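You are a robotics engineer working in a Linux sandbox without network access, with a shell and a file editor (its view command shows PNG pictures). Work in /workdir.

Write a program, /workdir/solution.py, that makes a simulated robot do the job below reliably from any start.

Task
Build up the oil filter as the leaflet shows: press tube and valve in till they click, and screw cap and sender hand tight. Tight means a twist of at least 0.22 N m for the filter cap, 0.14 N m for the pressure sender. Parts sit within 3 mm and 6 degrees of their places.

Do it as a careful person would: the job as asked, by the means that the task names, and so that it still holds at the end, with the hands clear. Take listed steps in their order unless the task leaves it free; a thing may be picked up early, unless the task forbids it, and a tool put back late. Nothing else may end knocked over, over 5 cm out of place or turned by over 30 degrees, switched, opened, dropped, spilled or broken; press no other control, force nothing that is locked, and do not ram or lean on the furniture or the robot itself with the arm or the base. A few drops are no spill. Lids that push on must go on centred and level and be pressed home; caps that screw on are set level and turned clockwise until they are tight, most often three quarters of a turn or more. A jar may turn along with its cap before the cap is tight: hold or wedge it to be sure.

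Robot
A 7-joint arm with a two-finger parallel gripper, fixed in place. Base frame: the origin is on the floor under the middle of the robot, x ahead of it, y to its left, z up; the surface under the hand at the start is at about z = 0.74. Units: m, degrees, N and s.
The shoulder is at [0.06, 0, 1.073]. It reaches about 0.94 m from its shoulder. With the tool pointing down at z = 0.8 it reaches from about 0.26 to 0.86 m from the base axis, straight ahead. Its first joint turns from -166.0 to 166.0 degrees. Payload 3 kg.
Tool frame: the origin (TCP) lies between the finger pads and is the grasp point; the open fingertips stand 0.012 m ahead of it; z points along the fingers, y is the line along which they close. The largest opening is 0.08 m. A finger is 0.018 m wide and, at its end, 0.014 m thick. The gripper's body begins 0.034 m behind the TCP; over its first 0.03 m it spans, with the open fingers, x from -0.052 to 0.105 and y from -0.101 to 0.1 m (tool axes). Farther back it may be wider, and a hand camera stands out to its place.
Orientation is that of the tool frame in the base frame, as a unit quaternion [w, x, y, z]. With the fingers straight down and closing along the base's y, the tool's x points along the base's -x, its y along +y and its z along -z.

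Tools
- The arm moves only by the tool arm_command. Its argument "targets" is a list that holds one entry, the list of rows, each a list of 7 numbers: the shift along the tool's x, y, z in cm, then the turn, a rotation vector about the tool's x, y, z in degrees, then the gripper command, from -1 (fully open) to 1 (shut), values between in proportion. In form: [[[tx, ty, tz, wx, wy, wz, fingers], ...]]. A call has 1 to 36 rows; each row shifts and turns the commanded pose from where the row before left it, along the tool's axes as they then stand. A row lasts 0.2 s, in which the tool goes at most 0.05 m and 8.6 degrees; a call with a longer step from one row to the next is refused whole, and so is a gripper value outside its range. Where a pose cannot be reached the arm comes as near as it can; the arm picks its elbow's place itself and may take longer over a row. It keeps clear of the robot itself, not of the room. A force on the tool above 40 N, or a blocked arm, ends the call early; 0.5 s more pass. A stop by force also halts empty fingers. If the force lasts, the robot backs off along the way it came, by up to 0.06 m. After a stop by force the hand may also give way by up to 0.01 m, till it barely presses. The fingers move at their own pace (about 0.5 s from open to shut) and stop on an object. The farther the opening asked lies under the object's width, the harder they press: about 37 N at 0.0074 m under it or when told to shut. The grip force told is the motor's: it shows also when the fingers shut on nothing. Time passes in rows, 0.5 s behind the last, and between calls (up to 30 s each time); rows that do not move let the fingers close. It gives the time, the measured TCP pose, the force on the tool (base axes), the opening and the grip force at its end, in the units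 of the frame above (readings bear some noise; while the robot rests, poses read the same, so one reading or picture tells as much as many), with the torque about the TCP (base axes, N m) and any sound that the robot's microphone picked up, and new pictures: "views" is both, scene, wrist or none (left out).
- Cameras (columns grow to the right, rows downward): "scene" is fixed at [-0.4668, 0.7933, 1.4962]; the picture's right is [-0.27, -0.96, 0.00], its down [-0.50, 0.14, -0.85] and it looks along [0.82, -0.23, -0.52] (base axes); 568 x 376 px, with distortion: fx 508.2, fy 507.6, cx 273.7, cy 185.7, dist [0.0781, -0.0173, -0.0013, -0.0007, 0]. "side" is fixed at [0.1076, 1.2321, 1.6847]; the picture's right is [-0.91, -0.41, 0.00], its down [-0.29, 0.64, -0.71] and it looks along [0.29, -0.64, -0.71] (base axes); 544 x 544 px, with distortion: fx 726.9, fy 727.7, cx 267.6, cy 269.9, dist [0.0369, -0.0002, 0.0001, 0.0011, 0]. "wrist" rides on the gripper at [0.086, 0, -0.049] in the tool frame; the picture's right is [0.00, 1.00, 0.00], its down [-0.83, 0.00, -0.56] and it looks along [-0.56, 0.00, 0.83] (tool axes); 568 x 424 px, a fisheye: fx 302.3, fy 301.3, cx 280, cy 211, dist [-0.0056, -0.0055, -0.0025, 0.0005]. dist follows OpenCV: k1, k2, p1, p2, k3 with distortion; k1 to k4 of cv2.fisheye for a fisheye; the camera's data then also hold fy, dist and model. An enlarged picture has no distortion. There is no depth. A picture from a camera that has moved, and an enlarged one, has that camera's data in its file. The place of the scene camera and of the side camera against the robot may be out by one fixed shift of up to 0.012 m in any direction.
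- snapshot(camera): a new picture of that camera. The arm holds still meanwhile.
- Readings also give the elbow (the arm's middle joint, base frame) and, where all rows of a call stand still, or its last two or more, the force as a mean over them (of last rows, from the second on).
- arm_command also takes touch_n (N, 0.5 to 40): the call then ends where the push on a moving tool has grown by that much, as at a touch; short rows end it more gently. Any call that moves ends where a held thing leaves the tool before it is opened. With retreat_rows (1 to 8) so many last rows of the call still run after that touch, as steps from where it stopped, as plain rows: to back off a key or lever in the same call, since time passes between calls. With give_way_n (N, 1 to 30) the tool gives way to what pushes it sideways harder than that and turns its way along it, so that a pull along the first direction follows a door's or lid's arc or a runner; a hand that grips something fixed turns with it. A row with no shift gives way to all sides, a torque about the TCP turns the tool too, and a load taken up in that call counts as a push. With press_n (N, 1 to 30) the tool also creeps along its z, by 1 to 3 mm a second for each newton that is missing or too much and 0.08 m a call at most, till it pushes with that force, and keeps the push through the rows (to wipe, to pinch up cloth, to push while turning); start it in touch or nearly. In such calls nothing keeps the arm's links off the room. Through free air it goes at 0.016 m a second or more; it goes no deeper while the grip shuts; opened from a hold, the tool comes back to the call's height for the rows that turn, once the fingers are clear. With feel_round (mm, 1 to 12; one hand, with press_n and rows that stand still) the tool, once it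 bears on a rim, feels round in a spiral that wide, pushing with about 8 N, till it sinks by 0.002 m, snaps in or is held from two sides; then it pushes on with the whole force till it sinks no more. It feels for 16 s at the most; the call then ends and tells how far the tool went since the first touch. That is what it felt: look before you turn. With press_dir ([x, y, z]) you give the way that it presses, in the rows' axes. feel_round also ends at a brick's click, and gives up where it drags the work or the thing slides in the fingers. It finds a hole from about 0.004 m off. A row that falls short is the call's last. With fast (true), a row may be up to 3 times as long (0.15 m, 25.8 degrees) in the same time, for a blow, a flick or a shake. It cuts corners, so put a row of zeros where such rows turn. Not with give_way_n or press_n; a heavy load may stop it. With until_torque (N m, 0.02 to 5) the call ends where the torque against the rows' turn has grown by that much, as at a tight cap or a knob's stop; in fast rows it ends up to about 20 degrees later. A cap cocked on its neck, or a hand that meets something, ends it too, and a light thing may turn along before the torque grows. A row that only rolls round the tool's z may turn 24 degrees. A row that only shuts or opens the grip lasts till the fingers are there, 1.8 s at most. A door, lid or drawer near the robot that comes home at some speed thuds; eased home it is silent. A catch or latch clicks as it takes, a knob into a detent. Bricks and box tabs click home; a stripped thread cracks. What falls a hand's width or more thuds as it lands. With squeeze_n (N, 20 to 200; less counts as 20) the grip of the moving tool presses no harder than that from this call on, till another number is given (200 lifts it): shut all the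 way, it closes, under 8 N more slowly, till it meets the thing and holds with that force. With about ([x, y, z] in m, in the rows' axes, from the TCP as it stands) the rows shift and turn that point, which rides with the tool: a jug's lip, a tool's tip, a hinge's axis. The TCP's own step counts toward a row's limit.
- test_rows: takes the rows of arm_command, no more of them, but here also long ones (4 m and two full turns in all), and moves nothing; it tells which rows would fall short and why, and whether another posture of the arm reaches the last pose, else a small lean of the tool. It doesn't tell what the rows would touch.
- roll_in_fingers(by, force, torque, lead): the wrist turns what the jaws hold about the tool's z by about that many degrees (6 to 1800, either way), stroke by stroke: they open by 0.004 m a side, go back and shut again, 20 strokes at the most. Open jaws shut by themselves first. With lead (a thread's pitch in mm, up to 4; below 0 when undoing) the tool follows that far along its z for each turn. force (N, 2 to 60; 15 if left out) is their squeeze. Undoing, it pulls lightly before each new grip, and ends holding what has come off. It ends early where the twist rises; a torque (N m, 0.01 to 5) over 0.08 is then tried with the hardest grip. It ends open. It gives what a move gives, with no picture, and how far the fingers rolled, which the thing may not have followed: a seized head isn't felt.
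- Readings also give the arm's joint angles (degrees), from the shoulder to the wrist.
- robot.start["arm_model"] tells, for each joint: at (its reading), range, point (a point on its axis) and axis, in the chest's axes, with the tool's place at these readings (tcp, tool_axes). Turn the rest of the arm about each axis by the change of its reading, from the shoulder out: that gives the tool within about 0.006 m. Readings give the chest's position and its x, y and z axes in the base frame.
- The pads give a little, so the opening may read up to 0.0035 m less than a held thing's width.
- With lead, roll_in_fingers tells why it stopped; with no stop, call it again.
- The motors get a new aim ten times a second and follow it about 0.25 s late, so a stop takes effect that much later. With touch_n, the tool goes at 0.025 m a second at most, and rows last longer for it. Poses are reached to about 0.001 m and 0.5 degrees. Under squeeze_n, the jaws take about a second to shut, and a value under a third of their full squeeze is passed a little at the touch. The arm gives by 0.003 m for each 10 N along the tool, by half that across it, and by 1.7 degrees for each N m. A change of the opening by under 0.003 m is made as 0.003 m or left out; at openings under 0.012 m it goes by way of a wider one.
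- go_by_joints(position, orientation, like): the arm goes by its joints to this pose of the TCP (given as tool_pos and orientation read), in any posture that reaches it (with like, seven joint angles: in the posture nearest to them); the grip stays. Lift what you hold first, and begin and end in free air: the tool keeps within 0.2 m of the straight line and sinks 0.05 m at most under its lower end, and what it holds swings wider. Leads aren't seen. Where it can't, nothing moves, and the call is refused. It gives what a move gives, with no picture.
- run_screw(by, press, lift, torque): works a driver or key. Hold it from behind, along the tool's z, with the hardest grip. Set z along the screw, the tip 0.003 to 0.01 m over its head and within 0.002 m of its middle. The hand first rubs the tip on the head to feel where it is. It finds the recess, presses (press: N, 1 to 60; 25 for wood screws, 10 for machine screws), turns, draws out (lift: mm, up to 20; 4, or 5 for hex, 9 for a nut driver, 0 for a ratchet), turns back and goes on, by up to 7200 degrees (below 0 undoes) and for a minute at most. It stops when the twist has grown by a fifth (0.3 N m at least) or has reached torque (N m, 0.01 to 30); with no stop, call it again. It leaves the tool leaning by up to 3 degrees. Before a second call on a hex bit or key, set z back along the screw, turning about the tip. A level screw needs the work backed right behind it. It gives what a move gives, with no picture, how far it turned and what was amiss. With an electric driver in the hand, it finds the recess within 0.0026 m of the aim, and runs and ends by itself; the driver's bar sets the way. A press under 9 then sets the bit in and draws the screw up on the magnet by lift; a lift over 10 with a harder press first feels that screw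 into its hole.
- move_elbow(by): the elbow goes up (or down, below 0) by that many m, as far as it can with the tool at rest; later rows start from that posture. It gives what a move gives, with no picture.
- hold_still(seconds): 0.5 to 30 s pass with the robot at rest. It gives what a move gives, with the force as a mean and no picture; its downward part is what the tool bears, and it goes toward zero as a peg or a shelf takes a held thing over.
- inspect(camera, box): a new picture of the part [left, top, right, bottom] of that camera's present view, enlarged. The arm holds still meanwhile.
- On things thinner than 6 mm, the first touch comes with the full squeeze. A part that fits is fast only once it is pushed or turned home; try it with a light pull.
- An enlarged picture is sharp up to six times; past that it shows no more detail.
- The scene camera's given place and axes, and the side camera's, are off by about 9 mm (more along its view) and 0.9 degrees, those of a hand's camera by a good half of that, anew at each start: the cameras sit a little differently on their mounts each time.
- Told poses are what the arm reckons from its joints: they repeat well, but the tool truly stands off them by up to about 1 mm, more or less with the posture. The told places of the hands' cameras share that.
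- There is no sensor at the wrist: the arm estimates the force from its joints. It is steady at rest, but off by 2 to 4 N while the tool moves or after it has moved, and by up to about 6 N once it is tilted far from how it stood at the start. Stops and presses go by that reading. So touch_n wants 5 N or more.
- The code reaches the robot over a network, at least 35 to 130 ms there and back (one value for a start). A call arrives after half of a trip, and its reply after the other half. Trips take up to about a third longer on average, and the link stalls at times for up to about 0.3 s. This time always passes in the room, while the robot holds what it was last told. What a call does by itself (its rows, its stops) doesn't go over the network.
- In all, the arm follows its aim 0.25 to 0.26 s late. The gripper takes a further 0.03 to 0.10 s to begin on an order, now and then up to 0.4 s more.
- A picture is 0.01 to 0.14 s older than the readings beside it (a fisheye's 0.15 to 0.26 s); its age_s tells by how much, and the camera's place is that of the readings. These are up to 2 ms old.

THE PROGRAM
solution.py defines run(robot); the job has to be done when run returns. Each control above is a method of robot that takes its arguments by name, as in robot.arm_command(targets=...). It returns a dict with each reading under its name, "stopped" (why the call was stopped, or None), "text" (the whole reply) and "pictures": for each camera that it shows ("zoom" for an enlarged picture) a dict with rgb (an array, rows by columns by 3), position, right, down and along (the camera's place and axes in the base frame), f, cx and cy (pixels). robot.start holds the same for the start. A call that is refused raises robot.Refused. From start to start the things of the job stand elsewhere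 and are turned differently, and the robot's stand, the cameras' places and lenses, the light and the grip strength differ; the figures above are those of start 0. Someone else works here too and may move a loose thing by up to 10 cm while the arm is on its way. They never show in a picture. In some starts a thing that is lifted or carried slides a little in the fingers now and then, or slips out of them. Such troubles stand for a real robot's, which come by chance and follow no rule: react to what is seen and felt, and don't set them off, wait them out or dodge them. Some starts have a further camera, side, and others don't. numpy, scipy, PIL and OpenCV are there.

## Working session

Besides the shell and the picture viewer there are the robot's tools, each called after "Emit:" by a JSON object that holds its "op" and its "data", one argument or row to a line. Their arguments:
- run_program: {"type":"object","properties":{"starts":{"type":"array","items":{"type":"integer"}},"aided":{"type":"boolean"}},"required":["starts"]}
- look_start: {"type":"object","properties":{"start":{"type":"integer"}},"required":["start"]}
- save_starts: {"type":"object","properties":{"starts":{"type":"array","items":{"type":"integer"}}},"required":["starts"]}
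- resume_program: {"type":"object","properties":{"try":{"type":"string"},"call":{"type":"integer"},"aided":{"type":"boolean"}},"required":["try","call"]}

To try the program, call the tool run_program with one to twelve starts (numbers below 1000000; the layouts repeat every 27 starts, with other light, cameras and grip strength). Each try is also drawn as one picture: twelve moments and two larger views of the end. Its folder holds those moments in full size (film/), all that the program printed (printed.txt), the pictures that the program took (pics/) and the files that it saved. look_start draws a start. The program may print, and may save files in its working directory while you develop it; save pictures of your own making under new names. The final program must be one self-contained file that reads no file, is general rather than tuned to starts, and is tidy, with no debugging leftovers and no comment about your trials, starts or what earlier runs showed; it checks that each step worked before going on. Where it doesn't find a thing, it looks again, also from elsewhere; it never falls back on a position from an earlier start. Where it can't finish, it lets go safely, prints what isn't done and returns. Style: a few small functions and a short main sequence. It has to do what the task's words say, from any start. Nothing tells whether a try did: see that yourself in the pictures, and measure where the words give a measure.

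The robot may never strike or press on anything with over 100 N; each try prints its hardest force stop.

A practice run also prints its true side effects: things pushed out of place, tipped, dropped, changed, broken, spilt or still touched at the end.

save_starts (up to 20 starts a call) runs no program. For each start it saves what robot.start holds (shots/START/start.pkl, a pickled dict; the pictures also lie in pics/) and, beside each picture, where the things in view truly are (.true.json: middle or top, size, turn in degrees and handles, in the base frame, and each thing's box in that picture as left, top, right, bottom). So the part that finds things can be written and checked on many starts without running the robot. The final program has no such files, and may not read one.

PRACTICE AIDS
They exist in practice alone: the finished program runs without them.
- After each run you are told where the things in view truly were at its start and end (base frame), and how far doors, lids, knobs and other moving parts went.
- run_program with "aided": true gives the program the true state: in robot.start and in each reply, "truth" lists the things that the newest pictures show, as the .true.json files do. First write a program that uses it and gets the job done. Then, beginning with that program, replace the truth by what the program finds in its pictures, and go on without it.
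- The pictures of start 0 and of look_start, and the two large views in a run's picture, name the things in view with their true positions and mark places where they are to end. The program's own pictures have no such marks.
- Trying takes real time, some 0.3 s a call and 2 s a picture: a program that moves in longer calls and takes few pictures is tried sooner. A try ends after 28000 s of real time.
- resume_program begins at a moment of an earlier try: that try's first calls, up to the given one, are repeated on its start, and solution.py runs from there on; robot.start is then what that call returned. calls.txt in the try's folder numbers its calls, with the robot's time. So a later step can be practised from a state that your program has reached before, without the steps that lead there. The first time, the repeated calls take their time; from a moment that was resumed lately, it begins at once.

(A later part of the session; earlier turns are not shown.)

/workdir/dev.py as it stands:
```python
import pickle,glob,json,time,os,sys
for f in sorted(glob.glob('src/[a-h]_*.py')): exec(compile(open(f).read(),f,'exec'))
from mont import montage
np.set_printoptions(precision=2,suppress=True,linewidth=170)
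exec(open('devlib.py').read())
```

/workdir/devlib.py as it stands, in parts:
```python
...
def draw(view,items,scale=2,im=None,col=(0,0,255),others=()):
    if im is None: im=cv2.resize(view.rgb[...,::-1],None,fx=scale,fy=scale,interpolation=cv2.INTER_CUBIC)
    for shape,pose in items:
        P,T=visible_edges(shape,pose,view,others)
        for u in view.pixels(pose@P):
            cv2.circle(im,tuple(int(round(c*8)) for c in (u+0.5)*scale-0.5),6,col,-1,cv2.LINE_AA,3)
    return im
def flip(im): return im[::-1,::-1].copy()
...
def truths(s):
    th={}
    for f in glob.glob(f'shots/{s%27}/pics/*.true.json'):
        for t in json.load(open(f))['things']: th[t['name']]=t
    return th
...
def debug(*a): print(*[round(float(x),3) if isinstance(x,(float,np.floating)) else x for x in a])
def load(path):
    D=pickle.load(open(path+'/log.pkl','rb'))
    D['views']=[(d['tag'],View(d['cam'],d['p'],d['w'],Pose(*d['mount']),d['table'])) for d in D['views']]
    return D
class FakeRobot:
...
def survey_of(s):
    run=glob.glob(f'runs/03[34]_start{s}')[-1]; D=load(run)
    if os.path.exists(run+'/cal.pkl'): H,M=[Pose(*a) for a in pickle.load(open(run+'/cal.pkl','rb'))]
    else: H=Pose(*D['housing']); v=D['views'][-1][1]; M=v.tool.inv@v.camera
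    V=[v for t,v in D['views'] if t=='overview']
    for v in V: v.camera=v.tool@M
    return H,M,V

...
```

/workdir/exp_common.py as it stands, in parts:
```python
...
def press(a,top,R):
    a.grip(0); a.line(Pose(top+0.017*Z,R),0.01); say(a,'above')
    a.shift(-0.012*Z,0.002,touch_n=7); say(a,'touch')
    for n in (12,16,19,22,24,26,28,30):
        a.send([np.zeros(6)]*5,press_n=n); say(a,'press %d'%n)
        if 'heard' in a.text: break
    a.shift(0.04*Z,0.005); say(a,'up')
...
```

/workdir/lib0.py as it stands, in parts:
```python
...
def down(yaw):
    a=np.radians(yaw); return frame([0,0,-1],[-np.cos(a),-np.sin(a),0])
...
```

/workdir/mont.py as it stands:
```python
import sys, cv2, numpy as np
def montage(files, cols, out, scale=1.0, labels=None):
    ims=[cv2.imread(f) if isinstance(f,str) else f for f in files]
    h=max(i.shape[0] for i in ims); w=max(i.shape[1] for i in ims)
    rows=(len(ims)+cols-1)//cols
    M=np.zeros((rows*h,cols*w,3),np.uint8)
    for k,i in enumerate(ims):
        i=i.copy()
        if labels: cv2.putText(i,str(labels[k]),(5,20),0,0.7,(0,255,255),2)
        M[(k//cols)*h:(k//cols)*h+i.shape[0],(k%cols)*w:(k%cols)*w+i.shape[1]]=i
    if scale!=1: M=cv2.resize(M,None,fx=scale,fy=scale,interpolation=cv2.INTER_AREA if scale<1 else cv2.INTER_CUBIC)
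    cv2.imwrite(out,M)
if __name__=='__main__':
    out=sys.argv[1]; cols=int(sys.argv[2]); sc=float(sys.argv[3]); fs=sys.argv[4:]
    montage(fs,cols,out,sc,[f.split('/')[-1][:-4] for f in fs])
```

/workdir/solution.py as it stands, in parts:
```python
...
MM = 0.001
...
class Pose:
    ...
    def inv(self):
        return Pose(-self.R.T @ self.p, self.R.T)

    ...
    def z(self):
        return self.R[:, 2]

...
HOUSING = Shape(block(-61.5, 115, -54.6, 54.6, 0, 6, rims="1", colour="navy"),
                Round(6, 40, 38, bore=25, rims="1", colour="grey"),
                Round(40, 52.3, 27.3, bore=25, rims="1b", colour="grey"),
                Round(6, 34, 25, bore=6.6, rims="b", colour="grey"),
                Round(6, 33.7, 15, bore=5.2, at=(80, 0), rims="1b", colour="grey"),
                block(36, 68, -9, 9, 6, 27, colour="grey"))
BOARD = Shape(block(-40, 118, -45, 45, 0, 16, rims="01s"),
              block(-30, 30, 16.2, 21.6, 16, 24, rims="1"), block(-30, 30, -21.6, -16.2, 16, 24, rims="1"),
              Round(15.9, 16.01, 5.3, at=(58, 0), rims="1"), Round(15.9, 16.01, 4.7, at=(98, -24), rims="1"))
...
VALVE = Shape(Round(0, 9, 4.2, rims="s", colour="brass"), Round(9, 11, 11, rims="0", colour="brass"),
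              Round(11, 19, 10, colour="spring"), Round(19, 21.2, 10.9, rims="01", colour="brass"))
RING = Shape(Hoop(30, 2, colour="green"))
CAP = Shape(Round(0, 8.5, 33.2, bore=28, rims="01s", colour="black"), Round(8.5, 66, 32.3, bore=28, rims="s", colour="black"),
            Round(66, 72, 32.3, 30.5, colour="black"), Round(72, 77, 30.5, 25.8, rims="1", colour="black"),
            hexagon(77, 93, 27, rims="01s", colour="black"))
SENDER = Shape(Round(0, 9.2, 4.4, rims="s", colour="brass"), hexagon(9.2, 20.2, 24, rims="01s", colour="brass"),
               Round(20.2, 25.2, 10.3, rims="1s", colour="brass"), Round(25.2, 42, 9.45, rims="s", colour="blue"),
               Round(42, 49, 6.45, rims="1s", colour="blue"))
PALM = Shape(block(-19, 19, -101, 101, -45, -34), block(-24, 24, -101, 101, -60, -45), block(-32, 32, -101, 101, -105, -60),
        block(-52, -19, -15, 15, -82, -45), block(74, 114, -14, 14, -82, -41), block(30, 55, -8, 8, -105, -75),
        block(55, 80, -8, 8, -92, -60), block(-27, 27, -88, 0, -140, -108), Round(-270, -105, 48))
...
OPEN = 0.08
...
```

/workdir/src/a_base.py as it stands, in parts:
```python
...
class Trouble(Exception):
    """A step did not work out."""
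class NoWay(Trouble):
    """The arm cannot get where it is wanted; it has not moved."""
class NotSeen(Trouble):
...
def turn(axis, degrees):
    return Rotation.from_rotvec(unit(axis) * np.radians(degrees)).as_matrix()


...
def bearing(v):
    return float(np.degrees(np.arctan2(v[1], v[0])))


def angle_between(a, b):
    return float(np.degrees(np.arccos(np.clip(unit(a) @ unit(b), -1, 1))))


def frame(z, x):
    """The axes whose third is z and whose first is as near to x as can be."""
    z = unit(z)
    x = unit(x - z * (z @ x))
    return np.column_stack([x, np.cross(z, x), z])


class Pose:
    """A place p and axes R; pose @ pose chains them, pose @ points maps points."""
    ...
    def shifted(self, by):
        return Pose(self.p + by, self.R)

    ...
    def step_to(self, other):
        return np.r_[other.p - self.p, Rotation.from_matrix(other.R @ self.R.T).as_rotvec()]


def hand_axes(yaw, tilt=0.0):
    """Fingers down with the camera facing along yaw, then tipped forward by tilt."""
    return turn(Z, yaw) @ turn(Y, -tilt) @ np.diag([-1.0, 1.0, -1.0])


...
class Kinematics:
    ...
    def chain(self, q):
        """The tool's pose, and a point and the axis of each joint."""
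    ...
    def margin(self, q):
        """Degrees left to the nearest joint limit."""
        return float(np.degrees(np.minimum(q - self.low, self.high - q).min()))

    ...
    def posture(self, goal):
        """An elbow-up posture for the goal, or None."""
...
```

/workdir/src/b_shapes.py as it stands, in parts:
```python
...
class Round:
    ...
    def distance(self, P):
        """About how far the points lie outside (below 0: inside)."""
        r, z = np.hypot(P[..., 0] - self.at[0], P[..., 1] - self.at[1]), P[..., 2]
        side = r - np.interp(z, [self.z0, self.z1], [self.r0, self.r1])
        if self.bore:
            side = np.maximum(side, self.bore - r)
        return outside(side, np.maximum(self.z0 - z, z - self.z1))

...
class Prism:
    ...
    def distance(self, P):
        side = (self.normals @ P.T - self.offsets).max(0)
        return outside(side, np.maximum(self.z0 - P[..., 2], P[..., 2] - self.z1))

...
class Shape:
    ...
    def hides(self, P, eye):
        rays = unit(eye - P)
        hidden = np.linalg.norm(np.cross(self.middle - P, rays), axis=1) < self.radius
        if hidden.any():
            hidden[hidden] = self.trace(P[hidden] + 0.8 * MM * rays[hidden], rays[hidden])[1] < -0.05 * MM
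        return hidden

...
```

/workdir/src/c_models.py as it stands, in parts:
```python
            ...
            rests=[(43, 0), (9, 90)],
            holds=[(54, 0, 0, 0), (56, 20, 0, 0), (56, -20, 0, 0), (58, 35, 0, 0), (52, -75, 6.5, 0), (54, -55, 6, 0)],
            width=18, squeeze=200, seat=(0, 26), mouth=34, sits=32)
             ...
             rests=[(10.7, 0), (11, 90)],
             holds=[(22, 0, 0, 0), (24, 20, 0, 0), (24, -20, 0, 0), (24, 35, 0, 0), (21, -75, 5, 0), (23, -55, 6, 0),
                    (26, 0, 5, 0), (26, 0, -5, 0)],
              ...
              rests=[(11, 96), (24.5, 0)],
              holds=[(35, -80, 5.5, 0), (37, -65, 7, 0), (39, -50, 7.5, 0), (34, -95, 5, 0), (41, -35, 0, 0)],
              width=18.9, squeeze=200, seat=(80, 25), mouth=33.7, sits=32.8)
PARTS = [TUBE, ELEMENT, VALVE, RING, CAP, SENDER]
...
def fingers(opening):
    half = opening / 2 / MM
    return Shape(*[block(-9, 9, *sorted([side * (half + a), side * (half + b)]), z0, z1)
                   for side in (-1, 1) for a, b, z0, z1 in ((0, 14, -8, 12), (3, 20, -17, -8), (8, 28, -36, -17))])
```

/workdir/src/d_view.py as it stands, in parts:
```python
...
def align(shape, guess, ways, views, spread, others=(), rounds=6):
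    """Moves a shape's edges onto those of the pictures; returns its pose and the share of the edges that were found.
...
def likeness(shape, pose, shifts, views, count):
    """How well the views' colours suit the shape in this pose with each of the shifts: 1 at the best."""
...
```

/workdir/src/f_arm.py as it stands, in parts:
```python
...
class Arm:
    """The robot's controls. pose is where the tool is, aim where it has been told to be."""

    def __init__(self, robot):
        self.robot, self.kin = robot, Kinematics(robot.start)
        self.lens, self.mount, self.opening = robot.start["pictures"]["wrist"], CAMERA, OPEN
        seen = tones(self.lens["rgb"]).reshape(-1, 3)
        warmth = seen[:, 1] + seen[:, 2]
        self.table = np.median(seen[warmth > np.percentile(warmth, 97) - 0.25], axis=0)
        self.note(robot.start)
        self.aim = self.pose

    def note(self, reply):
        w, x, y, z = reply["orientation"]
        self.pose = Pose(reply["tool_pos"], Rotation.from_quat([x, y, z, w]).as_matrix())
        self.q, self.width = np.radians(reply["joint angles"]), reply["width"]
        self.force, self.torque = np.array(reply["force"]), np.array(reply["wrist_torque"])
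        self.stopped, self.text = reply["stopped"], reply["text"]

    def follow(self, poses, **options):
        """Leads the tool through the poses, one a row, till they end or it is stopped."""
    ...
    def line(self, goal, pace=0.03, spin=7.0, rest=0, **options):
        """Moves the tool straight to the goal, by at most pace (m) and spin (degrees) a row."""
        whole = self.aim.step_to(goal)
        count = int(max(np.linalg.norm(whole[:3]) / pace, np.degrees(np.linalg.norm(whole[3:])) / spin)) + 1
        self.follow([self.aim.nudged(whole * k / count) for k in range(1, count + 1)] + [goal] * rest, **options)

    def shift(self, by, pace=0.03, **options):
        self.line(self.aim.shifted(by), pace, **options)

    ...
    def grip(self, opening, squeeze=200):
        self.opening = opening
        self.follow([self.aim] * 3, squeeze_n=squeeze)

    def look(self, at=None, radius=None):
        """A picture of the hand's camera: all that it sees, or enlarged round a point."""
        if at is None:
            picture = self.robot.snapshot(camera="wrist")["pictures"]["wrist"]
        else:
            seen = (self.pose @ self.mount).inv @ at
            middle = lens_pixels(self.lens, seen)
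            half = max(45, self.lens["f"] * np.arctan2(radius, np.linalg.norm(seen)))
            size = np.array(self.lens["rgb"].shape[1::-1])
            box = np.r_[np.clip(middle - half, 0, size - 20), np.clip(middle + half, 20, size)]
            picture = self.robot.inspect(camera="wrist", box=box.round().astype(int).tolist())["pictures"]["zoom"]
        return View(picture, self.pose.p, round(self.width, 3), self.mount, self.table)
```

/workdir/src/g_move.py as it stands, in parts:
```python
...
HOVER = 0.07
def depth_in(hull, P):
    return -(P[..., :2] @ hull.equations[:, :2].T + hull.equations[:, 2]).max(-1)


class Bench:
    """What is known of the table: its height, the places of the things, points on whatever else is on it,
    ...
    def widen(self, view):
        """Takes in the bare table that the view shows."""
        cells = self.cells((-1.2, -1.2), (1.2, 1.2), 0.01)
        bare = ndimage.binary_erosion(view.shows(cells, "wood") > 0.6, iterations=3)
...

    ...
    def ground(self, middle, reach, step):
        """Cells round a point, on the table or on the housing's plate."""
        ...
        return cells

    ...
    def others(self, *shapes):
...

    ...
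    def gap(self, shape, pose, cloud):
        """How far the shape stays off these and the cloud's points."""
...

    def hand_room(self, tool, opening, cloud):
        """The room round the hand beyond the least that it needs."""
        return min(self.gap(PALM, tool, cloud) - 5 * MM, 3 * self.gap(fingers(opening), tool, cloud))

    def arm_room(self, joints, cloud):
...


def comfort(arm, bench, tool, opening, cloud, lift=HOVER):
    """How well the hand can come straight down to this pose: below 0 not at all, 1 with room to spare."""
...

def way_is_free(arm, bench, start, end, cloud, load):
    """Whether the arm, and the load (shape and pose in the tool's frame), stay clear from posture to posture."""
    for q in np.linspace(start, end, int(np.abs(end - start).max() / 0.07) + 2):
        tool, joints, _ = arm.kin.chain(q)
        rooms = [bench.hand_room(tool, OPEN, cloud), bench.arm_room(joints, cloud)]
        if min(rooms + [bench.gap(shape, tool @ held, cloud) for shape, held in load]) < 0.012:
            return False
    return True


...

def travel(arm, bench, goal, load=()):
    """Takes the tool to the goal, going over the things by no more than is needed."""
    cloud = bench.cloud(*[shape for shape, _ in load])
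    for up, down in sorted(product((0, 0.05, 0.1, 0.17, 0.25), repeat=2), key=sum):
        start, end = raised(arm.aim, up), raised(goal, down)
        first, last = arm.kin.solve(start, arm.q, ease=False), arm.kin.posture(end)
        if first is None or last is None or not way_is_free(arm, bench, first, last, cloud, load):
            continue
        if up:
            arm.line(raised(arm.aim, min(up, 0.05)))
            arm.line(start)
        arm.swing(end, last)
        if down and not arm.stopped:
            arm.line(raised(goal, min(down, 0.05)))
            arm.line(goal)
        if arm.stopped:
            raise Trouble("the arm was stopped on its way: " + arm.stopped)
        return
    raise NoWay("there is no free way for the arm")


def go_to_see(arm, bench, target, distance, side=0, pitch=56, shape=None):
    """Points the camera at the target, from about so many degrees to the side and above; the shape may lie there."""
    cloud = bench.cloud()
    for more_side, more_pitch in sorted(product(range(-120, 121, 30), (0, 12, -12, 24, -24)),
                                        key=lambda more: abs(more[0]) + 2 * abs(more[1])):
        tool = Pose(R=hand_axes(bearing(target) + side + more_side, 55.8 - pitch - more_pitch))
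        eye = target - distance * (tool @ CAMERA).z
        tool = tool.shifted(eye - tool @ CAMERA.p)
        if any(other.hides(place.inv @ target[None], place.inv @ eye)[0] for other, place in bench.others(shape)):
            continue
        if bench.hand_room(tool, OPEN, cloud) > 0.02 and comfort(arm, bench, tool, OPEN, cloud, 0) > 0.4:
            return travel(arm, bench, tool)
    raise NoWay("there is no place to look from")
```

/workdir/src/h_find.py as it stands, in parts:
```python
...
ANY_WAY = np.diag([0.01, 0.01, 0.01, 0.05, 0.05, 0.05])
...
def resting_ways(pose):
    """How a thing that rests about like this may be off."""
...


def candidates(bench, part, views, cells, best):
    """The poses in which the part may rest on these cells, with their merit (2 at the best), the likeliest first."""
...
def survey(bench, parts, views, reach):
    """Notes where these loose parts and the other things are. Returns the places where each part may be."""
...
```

View /workdir/v/a.png

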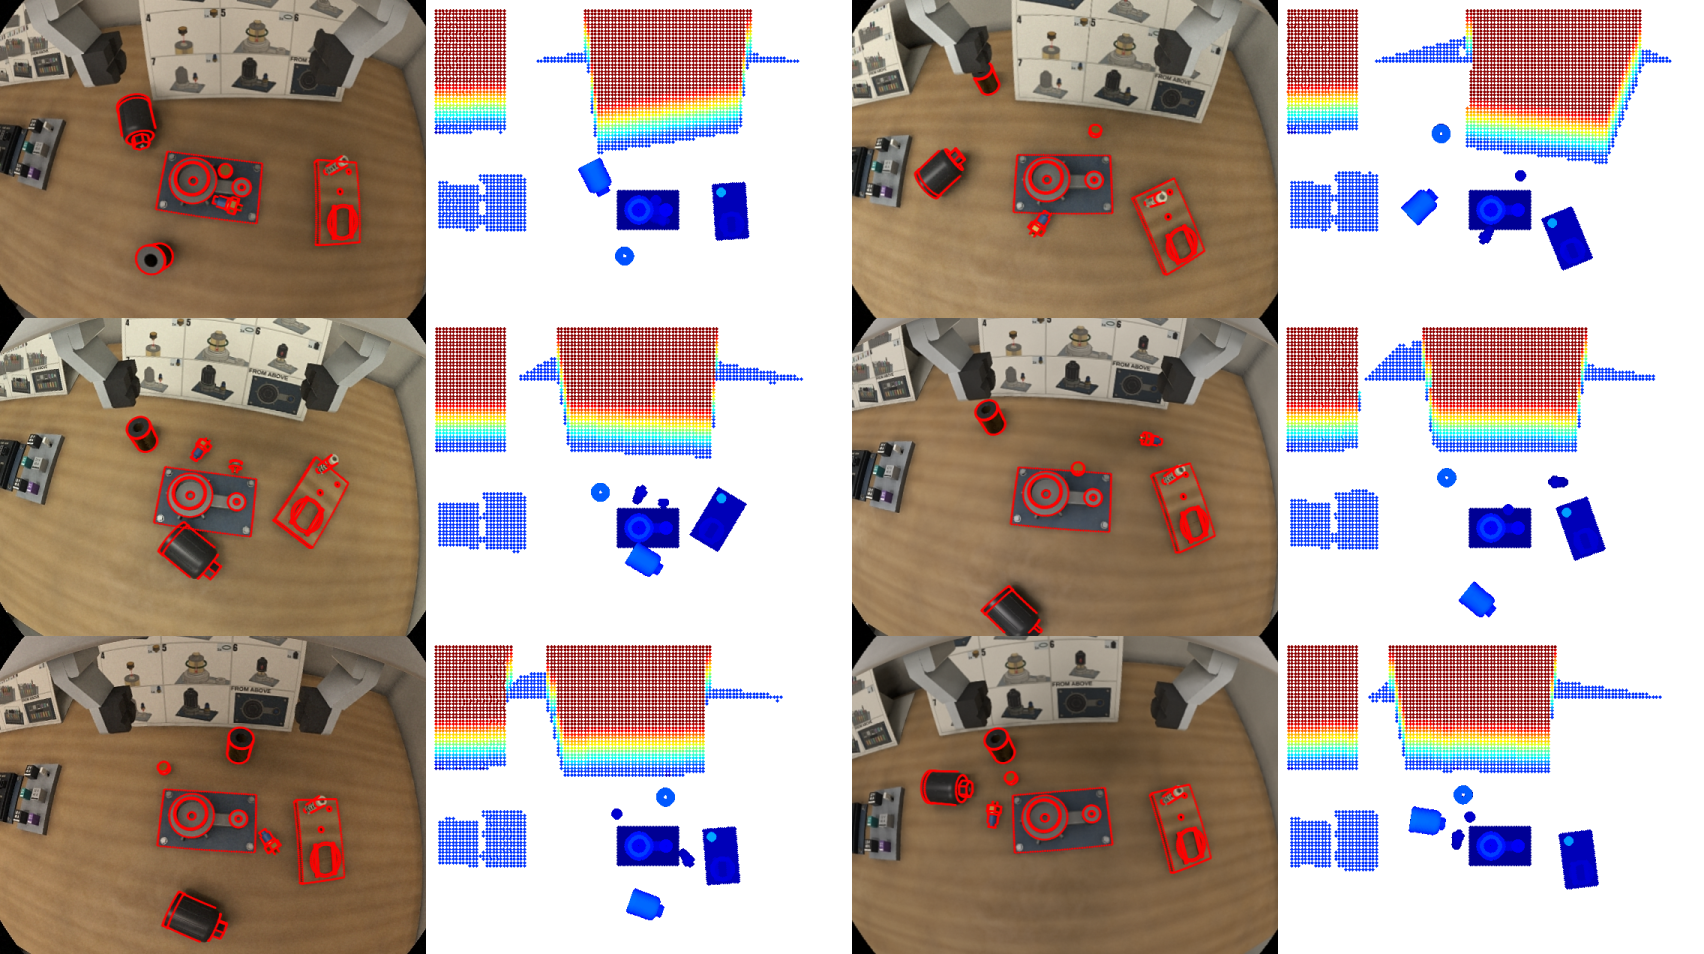

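```bash
cd /workdir && grep -h -i "heard" runs/0{08,09,10,11,12}_start0/printed.txt | cut -c1-220 | head -5; grep -h -i -A3 "side eff\|dropped" runs/01[678]_start0/*.txt | head; python - <<'EOF'
s=open('src/f_arm.py').read()
s=s.replace('''    """The robot's controls. pose is where the tool is, aim where it has been told to be."""
''','''    """The robot's controls. pose is where the tool is, aim where it has been told to be;
    load is the part that it carries and held that part's pose in the tool's frame."""
''')
s=s.replace('''        self.note(robot.start)
''','''        self.load, self.held, self.clicked = None, None, False
        self.note(robot.start)
''')
s=s.replace('''        self.stopped, self.text = reply["stopped"], reply["text"]
''','''        self.stopped, self.text = reply["stopped"], reply["text"]
        self.clicked |= any(sound in str(reply.get("heard")) for sound in ("snap", "click"))
''')
s=s.replace('''    def look(self''','''    def press(self, force, **options):
        self.follow([self.aim] * 6, press_n=force, press_dir=(-self.aim.R[2]).tolist(), **options)

    def ease_off(self):
        """Lifts the tool till it no longer presses down."""
        for _ in range(4):
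            if self.force[2] > 3:
                self.shift(self.force[2] * 0.4 * MM * Z, 3 * MM, rest=1)

    def look(self''')
open('src/f_arm.py','w').write(s)
s=open('src/g_move.py').read()
s=s.replace('''def way_is_free(arm, bench, start, end, cloud, load):
    """Whether the arm, and the load (shape and pose in the tool's frame), stay clear from posture to posture."""''','''def way_is_free(arm, bench, start, end, cloud):
    """Whether the arm and its load stay clear from posture to posture."""''')
s=s.replace('''        rooms = [bench.hand_room(tool, OPEN, cloud), bench.arm_room(joints, cloud)]
        if min(rooms + [bench.gap(shape, tool @ held, cloud) for shape, held in load]) < 0.012:
''','''        load = bench.gap(arm.load, tool @ arm.held, cloud) if arm.load else 1
        if min(bench.hand_room(tool, OPEN, cloud), bench.arm_room(joints, cloud), load) < 0.012:
''')
s=s.replace("def travel(arm, bench, goal, load=()):","def travel(arm, bench, goal):").replace("bench.cloud(*[shape for shape, _ in load])","bench.cloud(arm.load)").replace("first, last, cloud, load)","first, last, cloud)")
s=s.replace('''def go_to_see(arm, bench, target, distance, side=0, pitch=56, shape=None):
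    """Points the camera at the target, from about so many degrees to the side and above; the shape may lie there."""
    cloud = bench.cloud()
''','''def go_to_see(arm, bench, target, distance, side=0, pitch=56):
    """Points the camera at the target, from about so many degrees to the side and above."""
    cloud = bench.cloud()
    blockers = [(shape, pose.inv) for shape, pose in bench.others() if shape.distance(pose.inv @ target[None]) > 0.012]
''')
s=s.replace('''        if any(other.hides(place.inv @ target[None], place.inv @ eye)[0] for other, place in bench.others(shape)):
''','''        if any(shape.hides(into @ target[None], into @ eye)[0] for shape, into in blockers):
''')
open('src/g_move.py','w').write(s)
s=open('src/h_find.py').read()
s+='''

def close_views(arm, bench, part, pose, pitch):
    """Enlarged pictures, from two sides, of where the part may be."""
    views = []
    for side in (35, -35):
        go_to_see(arm, bench, pose @ part.middle, 0.19 + part.radius, side, pitch)
        views.append(arm.look(pose @ part.middle, 0.04 + 0.8 * part.radius))
    return views


def squared(part, pose):
    """The pose set upright if it nearly is, with its x axis away from the robot, or else up."""
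    axes = frame(Z, pose.p) if angle_between(pose.z, Z) < 6 else frame(pose.z, Z)
    return Pose(pose @ part.middle, axes) @ Pose(-part.middle)


def measure(arm, bench, part, guesses):
    """Looks closely at the places where the part may be, and notes its pose."""
    for guess in guesses[:3]:
        bench.places.pop(part, None)
        views = close_views(arm, bench, part, guess, 58)
        found = candidates(bench, part, views, bench.ground(guess @ part.middle, 0.02, 0.003), 1)
        debug("measure", part.name, *[(round(float(c), 2), round(float(e), 2), round(angle_between(p.z, Z))) for _, p, c, e in found],
              found and found[0][1] @ part.middle * 1000)
        if found and found[0][0] > 1.15:
            bench.places[part] = found[0][1]
            return
    raise NotSeen("the " + part.name)


def height_over_seat(arm, bench, part):
    """How high the part stands over its seat; None if it does not stand there."""
    seat = bench.seat(part)
    bench.places.pop(part, None)
    arm.grip(OPEN)
    views = close_views(arm, bench, part, seat, 48)
    guesses = [seat.shifted(rise * Z) for rise in np.arange(0, part.sits - part.seat[2] + 2 * MM, 4 * MM)]
    pose, edges = max((align(part, guess, resting_ways(guess), views, 1.5 * MM, bench.others()) for guess in guesses),
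                      key=lambda fit: fit[1])
    colours = likeness(part, pose, np.zeros((1, 3)), views, 300)[0]
    off = pose @ part.middle - seat @ part.middle
    debug("seat", part.name, edges, colours, off * 1000, angle_between(pose.z, Z))
    if edges < 0.55 or colours < 0.15:
        return None
    bench.places[part] = pose
    return off[2] if np.hypot(*off[:2]) < 2.5 * MM and angle_between(pose.z, Z) < 6 else None
'''
open('src/h_find.py','w').write(s)
EOF
cat > src/i_carry.py <<'EOF'


# ---------------------------------------------------------------- taking and carrying the parts

def easiest(arm, bench, pose, hold, opening, cloud, lift=HOVER):
    """The most comfortable tool pose with this hold on a round thing in this pose: its comfort, and the pose."""
    best = (-1.0, None)
    for spin in sorted(range(-180, 180, 10), key=abs):
        tool, cost = pose @ Pose(R=turn(Z, spin)) @ hold, abs(spin) / 1000
        if tool.z[2] < 0.1 and best[0] < 1 - cost:
            best = max(best, (comfort(arm, bench, tool, opening, cloud, lift) * (1 - cost), tool), key=lambda entry: entry[0])
    return best


def plan(arm, bench, part, target, cloud):
    """The best way to take the part and have it at the target: its comfort, and the tool's poses there and here."""
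    best, pose = (0.0, None, None), squared(part, bench.places[part])
    for rank, hold in enumerate(part.holds):
        if best[0] < 1 - 0.04 * rank:
            ease, take = easiest(arm, bench, pose, hold, part.opening, cloud)
            if ease > best[0]:
                ease_there, give = easiest(arm, bench, squared(part, target), hold, part.opening, cloud)
                best = max(best, (min(ease, ease_there) * (1 - 0.04 * rank), take, give), key=lambda entry: entry[0])
    return best


def pick(arm, bench, part, take):
    """Takes the part with the tool in this pose, and lifts it."""
    pose = bench.places[part]
    arm.grip(OPEN)
    travel(arm, bench, take.shifted(HOVER * Z))
    view = arm.look(pose @ part.middle, 0.025 + 0.8 * part.radius)
    seen, edges = align(part, pose, resting_ways(pose)[[0, 1]], [view], 1.5 * MM, bench.others(part))
    debug("hover", edges, (seen.p - pose.p) * 1000)
    if edges < 0.55:
        raise Trouble("it is no longer where it was")
    take = take.shifted(seen.p - pose.p)
    arm.grip(part.opening)
    arm.line(take, 0.01, touch_n=8)
    if arm.pose.p[2] > take.p[2] + 3 * MM:
        raise Trouble("the hand met something")
    if arm.stopped:
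        arm.ease_off()
    arm.grip(0, 20)
    debug("grip", arm.width, (arm.pose.p - take.p) * 1000, arm.force)
    if abs(arm.width - part.width) > 3 * MM:
        raise Trouble("the fingers did not close on it")
    arm.load, arm.held = part, arm.pose.inv @ seen
    arm.grip(0, part.squeeze)
    arm.shift(HOVER * Z, 0.015)
    check_load(arm)


def check_load(arm):
    if arm.width < arm.load.width / 2:
        arm.load = None
        raise Trouble("it slipped out of the fingers")


def see_load(arm, bench):
    """Measures how the part sits in the fingers. Returns how far the housing then seems off its place."""
    part, pose = arm.load, arm.pose @ arm.held
    check_load(arm)
    view = arm.look(pose @ (part.middle / 2), 0.035 + 0.8 * part.radius)
    shifts = np.c_[arm.pose.R.T * [[2 * MM], [MM], [2 * MM]], np.zeros((3, 3))]
    turns = arm.pose.R.T * [[0.02], [0.05], [0.02]]
    ways = np.vstack([shifts, np.c_[np.cross(turns, pose.p - arm.pose.p), turns], resting_ways(pose)[-1]])
    seen, edges = max((align(part, pose.shifted(-slid * Z), ways, [view], 2 * MM, bench.others(part))
                       for slid in (0, 5 * MM, 10 * MM)), key=lambda fit: fit[1])
    housing = bench.places[HOUSING]
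    there, found = align(HOUSING, housing, ANY_WAY[:2] / 10, [view], MM, [(part, seen), *bench.others(part, HOUSING)], 4)
    step = pose.step_to(seen).reshape(2, 3) @ arm.pose.R
    debug("load", edges, "tool mm", step[0] * 1000, "deg", np.degrees(step[1]), "housing", found, (there.p - housing.p) * 1000)
    if edges < 0.5:
        raise Trouble("it is not seen in the fingers")
    arm.held = arm.pose.inv @ seen
    return (there.p - housing.p) * (found > 0.6)


def hold_at(arm, goal, **options):
    """Moves the load's origin to the goal's, and its axis onto the goal's."""
    now = arm.aim @ arm.held
    righted = Rotation.align_vectors([goal.z], [now.z])[0].as_matrix() @ now.R
    arm.line(Pose(goal.p, righted) @ arm.held.inv, 0.01, 3, **options)


def release(arm, opening):
    arm.ease_off()
    arm.load = None
    arm.grip(opening)


def put_down(arm, bench, tool):
    """Sets the load down with the tool in about this pose."""
    part = arm.load
    travel(arm, bench, tool.shifted(HOVER * Z))
    check_load(arm)
    arm.line(tool.shifted(-MM * Z), 0.01, touch_n=7)
    bench.places[part] = arm.pose @ arm.held
    release(arm, part.opening)
    arm.shift(HOVER * Z, 0.015)


def free_spot(bench, part):
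    """A pose like the part's own, on the open table."""
    pose, cloud = bench.places[part], bench.cloud(part)
    cells = bench.ground(bench.places[HOUSING].p, 0.26, 0.02)
    room = np.linalg.norm(cells[:, None, :2] - cloud[::10, :2], axis=2).min(1)
    room = np.minimum(room, depth_in(bench.bounds, cells)).clip(0, 0.13)
    spot = cells[np.argmax(room - 0.2 * np.abs(np.linalg.norm(cells[:, :2], axis=1) - 0.58))]
    rest = Pose(spot, turn(Z, bearing(pose.z))) @ min(part.rests[::-1], key=lambda rest: abs(round(rest.z[2] - pose.z[2])))
    return rest.shifted((bench.height - (rest @ part.skin)[:, 2].min()) * Z)


def move_aside(arm, bench, part, guesses):
    measure(arm, bench, part, guesses)
    ease, take, give = plan(arm, bench, part, free_spot(bench, part), bench.cloud(part))
    debug("aside", part.name, ease)
    if take is None:
        raise NoWay("the hand cannot get at the " + part.name)
    pick(arm, bench, part, take)
    put_down(arm, bench, give)


def seat_target(bench, part):
    return bench.seat(part).shifted(((part.mouth if part is RING else part.sits) - part.seat[2]) * Z)


def hemmed_in(arm, bench, part):
    """Whether the part will be hard to take once those before it are in."""
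    earlier = PARTS[:PARTS.index(part)]
    cloud = np.vstack([bench.cloud(part, *earlier), *[bench.seat(other) @ other.skin for other in earlier]])
    return plan(arm, bench, part, seat_target(bench, part), cloud)[0] < 0.3
EOF
sed -i 's/\[a-h\]_/[a-k]_/' dev.py
cat > p13.py <<'EOF'
exec(open('dev.py').read())
for s in [int(a) for a in sys.argv[1:]]:
    H,M,V=survey_of(s); th=truths(s)
    arm=Arm(FakeRobot(s)); b=Bench(arm); b.height=H.p[2]; b.places[HOUSING]=H
    for v in V: b.widen(v)
    f=f'v/sv{s}.pkl'
    if os.path.exists(f): pl,b.clutter=pickle.load(open(f,'rb')); b.places={k:Pose(*pl[i]) for i,k in enumerate([HOUSING,BOARD]+PARTS)}
    else:
        survey(b,PARTS,V,0.4); pickle.dump(([(b.places[k].p,b.places[k].R) for k in [HOUSING,BOARD]+PARTS],b.clutter),open(f,'wb'))
    out=[]
    for part in PARTS:
        c=np.array(th[part.name]['centre'])+[0,0,H.p[2]-0.74]; p=b.places[part]
        b.places[part]=p.shifted((c-p@part.middle)*[0,0,1])
        if abs(p.z[2])>0.9: b.places[part]=Pose(b.places[part]@part.middle-part.middle)
    for part in PARTS:
        t0=time.time(); e,take,give=plan(arm,b,part,seat_target(b,part),b.cloud(part))
        if take is None: out.append(f'{part.name.split()[1][:4]} NONE {time.time()-t0:.0f}s')
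        else:
            k=np.argmin([np.linalg.norm((squared(part,b.places[part]).inv@take).z[2]-h.z[2])+100*abs((squared(part,b.places[part]).inv@take).p[2]-h.p[2]) for h in part.holds])
            out.append(f'{part.name.split()[1][:4]} {e:.2f} h{k} {time.time()-t0:.0f}s')
        b.places[part]=b.seat(part)
    print(s,' | '.join(out),flush=True)
print('own clearance',[[round(PALM.distance(h.inv@p.skin).min()*1e3) for h in p.holds] for p in PARTS])
EOF
python p13.py 6 12 19 22 18 4 1 2 5 7 0 | grep -v board
```

```text
up ['t: 89.2', 'grasp_force: 0.0'] p [0.4411 0.4912 0.894 ] F [ 2.   0.8 -0.6] T [-0.22  0.16 -0.11] w 0.0402 | None ['heard: pop']
press 28 ['t: 84.9', 'grasp_force: 37.3'] p [0.4424 0.492  0.833 ] F [-3.3 -7.3 28.3] T [-0.59 -0.19 -0.12] w 0.0175 | None ['mean force: [-3.27, -7.16, 27.66]', 'heard: snap']
up ['t: 87.3', 'grasp_force: 37.2'] p [0.4411 0.4916 0.8594] F [2.3 0.  0.5] T [-0.15  0.24 -0.06] w 0.0175 | None ['heard: pop']
press 26 ['t: 141.0', 'grasp_force: 37.0'] p [0.4423 0.4921 0.8333] F [-0.2 -7.5 27.1] T [-0.21  0.16  0.03] w 0.0178 | None ['mean force: [0.87, -5.01, 25.77]', 'heard: snap', 'stops so far: 2, the hardest at 54 N']
up ['t: 143.3', 'grasp_force: 36.8'] p [0.4412 0.4908 0.8598] F [ 2.4 -0.1 -0.3] T [ 0.05  0.27 -0.17] w 0.0175 | None ['heard: pop', 'stops so far: 2, the hardest at 54 N']
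6 tube 1.00 h0 0s | elem 0.91 h0 2s | valv NONE 1s | ring NONE 1s | cap 0.59 h1 1s | send NONE 1s
12 tube 1.00 h0 0s | elem 0.68 h3 2s | valv 1.00 h0 0s | ring NONE 1s | cap 0.60 h1 1s | send NONE 1s
19 tube 1.00 h0 0s | elem 0.76 h1 3s | valv 0.62 h4 1s | ring NONE 1s | cap 0.58 h1 1s | send NONE 1s
22 tube 1.00 h0 0s | elem 0.77 h1 4s | valv 0.66 h1 2s | ring NONE 1s | cap 0.60 h1 1s | send NONE 0s
18 tube 1.00 h0 0s | elem 0.77 h1 3s | valv 0.99 h0 0s | ring NONE 1s | cap 0.59 h1 1s | send NONE 0s
4 tube 1.00 h0 0s | elem 0.91 h0 2s | valv 0.89 h1 1s | ring NONE 1s | cap 0.61 h1 1s | send NONE 0s
1 tube 1.00 h0 0s | elem 0.91 h0 1s | valv 0.57 h1 2s | ring NONE 2s | cap NONE 0s | send 0.05 h0 1s
2 tube 1.00 h0 0s | elem 0.78 h1 3s | valv 0.95 h1 0s | ring NONE 1s | cap 0.33 h2 1s | send 0.13 h0 1s
5 tube 1.00 h0 0s | elem 0.92 h0 2s | valv 0.32 h6 1s | ring NONE 1s | cap 0.58 h1 1s | send NONE 0s
7 tube 1.00 h0 0s | elem 0.91 h0 1s | valv 1.00 h0 0s | ring NONE 1s | cap NONE 0s | send NONE 0s
0 tube 1.00 h0 0s | elem 0.91 h0 2s | valv 1.00 h0 0s | ring NONE 2s | cap 0.60 h1 1s | send 0.19 h0 1s
own clearance [[14, 14, 14, 16, 26, 21], [26, 19, 19, 14, 8, 10], [35, 33, 33, 30, 28, 31, 39, 39], [41, 41, 33, 33, 43, 43], [7, 3, 5, 6, 5], [29, 29, 28, 25, 24]]
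```

```bash
cd /workdir && python - <<'EOF'
s=open('src/i_carry.py').read()
s=s.replace("easiest(arm, bench, squared(part, target), hold, part.opening, cloud)","easiest(arm, bench, squared(part, target), hold, part.width + 4 * MM, cloud)")
open('src/i_carry.py','w').write(s)
s=open('src/g_move.py').read()
s=s.replace("3 * self.gap(fingers(opening), tool, cloud)","4 * self.gap(fingers(opening), tool, cloud)")
open('src/g_move.py','w').write(s)
s=open('src/c_models.py').read()
s=s.replace("holds=[(35, -80, 5.5, 0), (37, -65, 7, 0), (39, -50, 7.5, 0), (34, -95, 5, 0), (41, -35, 0, 0)]","holds=[(34, -85, 6.5, 0), (36, -70, 7.5, 0), (39, -55, 8, 0), (34, -96, 5.5, 0), (41, -35, 0, 0)]")
s=s.replace("(52, -75, 6.5, 0), (54, -55, 6, 0)","(52, -75, 7.5, 0), (54, -55, 8, 0)").replace("(21, -75, 5, 0), (23, -55, 6, 0)","(21, -75, 6, 0), (23, -55, 7, 0)")
open('src/c_models.py','w').write(s)
s=open('p13.py').read()
s=s.replace("    for part in PARTS:\n        t0=","""    for part in PARTS[1:]:
        if hemmed_in(arm,b,part):
            spot=free_spot(b,part); e,take,give=plan(arm,b,part,spot,b.cloud(part)); out.append(f'PARK {part.name.split()[1][:4]} {e:.2f} {(H.inv@spot.p*1e3).round()}')
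            if e>0: b.places[part]=spot
    for part in PARTS:
        t0=""")
open('p13.py','w').write(s)
EOF
python p13.py 6 12 19 22 18 4 1 2 5 7 0 | grep -v board; grep -l "heard: pop" runs/*/printed.txt; grep -B6 -A2 "t: 89.2" runs/0*/printed.txt | cut -c1-230 | head -12
```

```text
6 PARK valv 0.00 [ 128. -184.    0.] | PARK send 0.00 [ 151. -188.   14.] | tube 1.00 h0 0s | elem 0.91 h0 2s | valv NONE 2s | ring 0.33 h0 6s | cap 0.59 h1 2s | send NONE 1s
12 PARK send 0.00 [-168. -177.   14.] | tube 1.00 h0 0s | elem 0.66 h3 3s | valv 1.00 h0 0s | ring 0.33 h0 6s | cap 0.60 h1 1s | send NONE 0s
19 PARK send 0.00 [-130. -176.   14.] | tube 1.00 h0 0s | elem 0.78 h1 5s | valv 0.67 h4 2s | ring 0.33 h0 6s | cap 0.59 h1 2s | send NONE 1s
22 PARK send 0.00 [-222. -141.   14.] | tube 1.00 h0 0s | elem 0.77 h1 4s | valv 0.65 h1 2s | ring 0.34 h0 4s | cap 0.59 h1 1s | send NONE 0s
18 PARK send 0.00 [-157. -189.   14.] | tube 1.00 h0 0s | elem 0.77 h1 3s | valv 0.99 h0 0s | ring 0.34 h0 5s | cap 0.58 h1 1s | send NONE 0s
4 PARK send 0.00 [-215.  -78.   14.] | tube 1.00 h0 0s | elem 0.91 h0 2s | valv 0.89 h1 1s | ring 0.33 h0 6s | cap 0.61 h1 2s | send NONE 0s
1 PARK cap 0.75 [-198.  -75.   33.] | PARK send 0.77 [  73. -183.   14.] | tube 1.00 h0 0s | elem 0.91 h0 1s | valv 0.91 h1 1s | ring 0.34 h0 5s | cap 0.60 h1 1s | send NONE 1s
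2 PARK send 0.73 [-178. -192.   14.] | tube 1.00 h0 0s | elem 0.77 h1 3s | valv 0.95 h1 0s | ring 0.34 h0 4s | cap 0.33 h2 1s | send 0.02 h0 1s
5 PARK send 0.00 [  64. -195.   14.] | tube 1.00 h0 0s | elem 0.91 h0 2s | valv 0.32 h6 1s | ring 0.33 h0 5s | cap 0.58 h1 1s | send NONE 0s
7 PARK cap 0.00 [-170. -200.   33.] | PARK send 0.00 [-172. -134.   14.] | tube 1.00 h0 0s | elem 0.91 h0 2s | valv 1.00 h0 0s | ring 0.34 h0 5s | cap NONE 0s | send NONE 0s
0 PARK send 0.99 [-200. -111.   14.] | tube 1.00 h0 0s | elem 0.91 h0 2s | valv 1.00 h0 0s | ring 0.33 h0 7s | cap 0.60 h1 2s | send NONE 1s
own clearance [[14, 14, 14, 16, 27, 23], [26, 19, 19, 14, 8, 10], [35, 33, 33, 30, 29, 32, 39, 39], [41, 41, 33, 33, 43, 43], [7, 3, 5, 6, 5], [30, 30, 30, 25, 24]]
runs/007_start0/printed.txt
runs/008_start0/printed.txt
runs/010_start0/printed.txt
runs/008_start0/printed.txt-up2 ['t: 77.2', 'grasp_force: 37.2'] p [0.4424 0.492  0.8332] F [ 2.3 -0.8 10.8] T [-0.05  0.17 -0.08] w 0.017 | None []
runs/008_start0/printed.txt-up2 ['t: 78.2', 'grasp_force: 37.0'] p [0.4424 0.492  0.8332] F [3.2 0.6 6.9] T [-0.01  0.13 -0.11] w 0.017 | None []
runs/008_start0/printed.txt-up2 ['t: 79.1', 'grasp_force: 36.8'] p [0.4424 0.492  0.8332] F [4.2 2.  2.8] T [ 0.02  0.1  -0.09] w 0.017 | None []
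runs/008_start0/printed.txt-up2 ['t: 80.1', 'grasp_force: 37.3'] p [0.4424 0.4919 0.8332] F [ 5.4  3.4 -1.2] T [ 0.08  0.05 -0.07] w 0.017 | None []
runs/008_start0/printed.txt-open ['t: 86.5', 'grasp_force: 0.0'] p [0.4422 0.4919 0.8332] F [-0.1 -0.9  0.2] T [ 0.09  0.08 -0.1 ] w 0.0173 | None ['mean force: [0.47, -0.45, 0.45]']
runs/008_start0/printed.txt-open ['t: 87.9', 'grasp_force: 0.1'] p [0.4354 0.4991 0.833 ] F [-7.5 13.7 -2.5] T [-0.24  0.17 -0.02] w 0.0378 | None ['mean force: [-5.59, 10.26, -1.78]']
runs/008_start0/printed.txt:up ['t: 89.2', 'grasp_force: 0.0'] p [0.4411 0.4912 0.894 ] F [ 2.   0.8 -0.6] T [-0.22  0.16 -0.11] w 0.0402 | None ['heard: pop']
```

```bash
cd /workdir && cat > p14.py <<'EOF'
exec(open('dev.py').read())
def bench_of(s):
    H,M,V=survey_of(s); th=truths(s)
    arm=Arm(FakeRobot(s)); b=Bench(arm); b.height=H.p[2]; b.places[HOUSING]=H
    for v in V: b.widen(v)
    pl,b.clutter=pickle.load(open(f'v/sv{s}.pkl','rb')); b.places={k:Pose(*pl[i]) for i,k in enumerate([HOUSING,BOARD]+PARTS)}
    return arm,b,H
def why(arm,b,tool,op,cloud):
    q=arm.kin.posture(tool)
    return f"palm {min(b.gap(PALM,tool.shifted(h*Z),cloud) for h in (0,.02,.04,.06))*1e3:.0f} fing {b.gap(fingers(op),tool,cloud)*1e3:.1f} "+('noIK' if q is None else f"m {arm.kin.margin(q):.0f} arm {b.arm_room(arm.kin.chain(q)[1],cloud)*1e3:.0f}")
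if __name__=='__main__':
  for s,part in ((4,SENDER),(22,SENDER),(7,CAP)):
    arm,b,H=bench_of(s); p=squared(part,b.places[part]); print(s,(p@part.middle-H.p)[2]*1e3,angle_between(p.z,Z),bearing(p.z))
    for h in part.holds: print('  ',why(arm,b,p@h,part.opening,b.cloud(part)))
  for k in PARTS[:5]: b.places[k]=b.seat(k)
  for h in SENDER.holds[:3]:
    print([ (sp,why(arm,b,squared(SENDER,seat_target(b,SENDER))@Pose(R=turn(Z,sp))@h,0.023,b.cloud(SENDER))) for sp in range(-180,180,30)])
EOF
python p14.py
```

```text
4 9.250974815375956 96.05714855400916 169.4532708132107
   palm -5 fing 1.2 m 40 arm 24
   palm -5 fing 0.8 m 18 arm 27
   palm -28 fing 0.7 noIK
   palm -5 fing 1.7 m 53 arm 19
   palm -72 fing -6.2 noIK
22 6.717148386391147 98.10806684267861 -45.83110809192249
   palm -12 fing -1.9 m 33 arm 12
   palm -10 fing -2.3 m 29 arm 15
   palm -35 fing -2.3 noIK
   palm -11 fing -1.5 m 35 arm 13
   palm -79 fing -9.1 noIK
7 29.345210404347345 92.76997650570131 62.42529374284509
   palm -89 fing 6.5 noIK
   palm -11 fing 20.6 noIK
   palm -4 fing 21.4 noIK
   palm -11 fing 19.8 noIK
   palm -47 fing 14.0 noIK
[(-180, 'palm -4 fing 9.1 noIK'), (-150, 'palm 13 fing 18.0 noIK'), (-120, 'palm 13 fing 23.1 m 46 arm 1'), (-90, 'palm 8 fing 23.1 m 33 arm -8'), (-60, 'palm 15 fing 23.1 noIK'), (-30, 'palm 1 fing 21.6 noIK'), (0, 'palm -17 fing 16.8 noIK'), (30, 'palm -10 fing 2.2 noIK'), (60, 'palm -22 fing -6.6 noIK'), (90, 'palm -22 fing 5.0 m 28 arm -73'), (120, 'palm -22 fing -1.1 m 44 arm -63'), (150, 'palm -16 fing -5.9 m 40 arm -22')]
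[(-180, 'palm -5 fing 8.3 noIK'), (-150, 'palm 30 fing 19.4 noIK'), (-120, 'palm 30 fing 22.5 m 52 arm 27'), (-90, 'palm 35 fing 22.5 m 41 arm 19'), (-60, 'palm 33 fing 22.5 noIK'), (-30, 'palm 29 fing 21.2 noIK'), (0, 'palm 8 fing 15.8 noIK'), (30, 'palm -7 fing 2.2 noIK'), (60, 'palm -22 fing -6.6 noIK'), (90, 'palm -22 fing 4.0 m 37 arm -71'), (120, 'palm -22 fing -1.7 m 51 arm -66'), (150, 'palm -22 fing -6.0 m 41 arm -25')]
[(-180, 'palm -7 fing 7.8 noIK'), (-150, 'palm 23 fing 18.4 m 0 arm 36'), (-120, 'palm 55 fing 23.8 m 57 arm 46'), (-90, 'palm 55 fing 23.8 m 48 arm 46'), (-60, 'palm 55 fing 23.8 m 30 arm 46'), (-30, 'palm 44 fing 19.5 noIK'), (0, 'palm 3 fing 13.2 noIK'), (30, 'palm -9 fing 2.2 noIK'), (60, 'palm -22 fing -4.6 m 21 arm -47'), (90, 'palm -22 fing 5.2 m 45 arm -71'), (120, 'palm -22 fing -0.5 m 55 arm -64'), (150, 'palm -22 fing -4.2 m 16 arm -28')]
```

```bash
cd /workdir && cat > p15.py <<'EOF'
exec(open('p14.py').read().split("if __name__")[0])
arm,b,H=bench_of(6); th=truths(6)
p=Pose(np.array(th['bypass valve']['centre'])*[1,1,0]+(H.p[2]+0.006)*Z); print(H.inv@p.p*1e3)
cloud=b.cloud(VALVE); cloud=cloud[np.linalg.norm(cloud-p.p,axis=1)<0.2]; R=[]
for h,tilt,x in product((24,27,29),(0,-25,25),(0,-4,4,-7,7)):
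    hold=Pose(np.array([x,0,h])*MM,hand_axes(0,tilt))
    for sp in range(0,360,10):
        t=p@Pose(R=turn(Z,sp))@hold
        f=b.gap(fingers(0.027),t,cloud)
        if f>0: R.append((round(f*1e3,1),round(b.gap(PALM,t,cloud)*1e3),h,tilt,x,sp))
print(sorted([r for r in R if r[1]>3])[::-1][:14])
p=squared(SENDER,b.places[SENDER]); print(H.inv@(p@SENDER.middle)*1e3,H.R.T@p.z)
H,M,V=survey_of(6); D=load('runs/034_start6'); W=[v for t,v in D['views'] if t=='measure_housing'][-4:-1]
for v in W: v.camera=v.tool@M
montage([flip(draw(v,[(HOUSING,H)],1)) for v in W],3,'v/a.png')
EOF
python p15.py
```

```text
[50.33 27.68  6.  ]
[(np.float64(1.8), 17, 29, 0, 7, 30), (np.float64(1.8), 17, 29, 0, -7, 210), (np.float64(1.2), 15, 27, 0, 7, 30), (np.float64(1.2), 15, 27, 0, -7, 210), (np.float64(0.7), 12, 24, 0, 7, 30), (np.float64(0.7), 12, 24, 0, -7, 210), (np.float64(0.5), 18, 29, 0, 7, 20), (np.float64(0.5), 18, 29, 0, -7, 200), (np.float64(0.5), 16, 27, 0, 7, 20), (np.float64(0.5), 16, 27, 0, -7, 200), (np.float64(0.5), 14, 24, 0, 7, 20), (np.float64(0.5), 14, 24, 0, -7, 200)]
[ 61.55 -27.56  13.96] [-0.98  0.19 -0.11]
```

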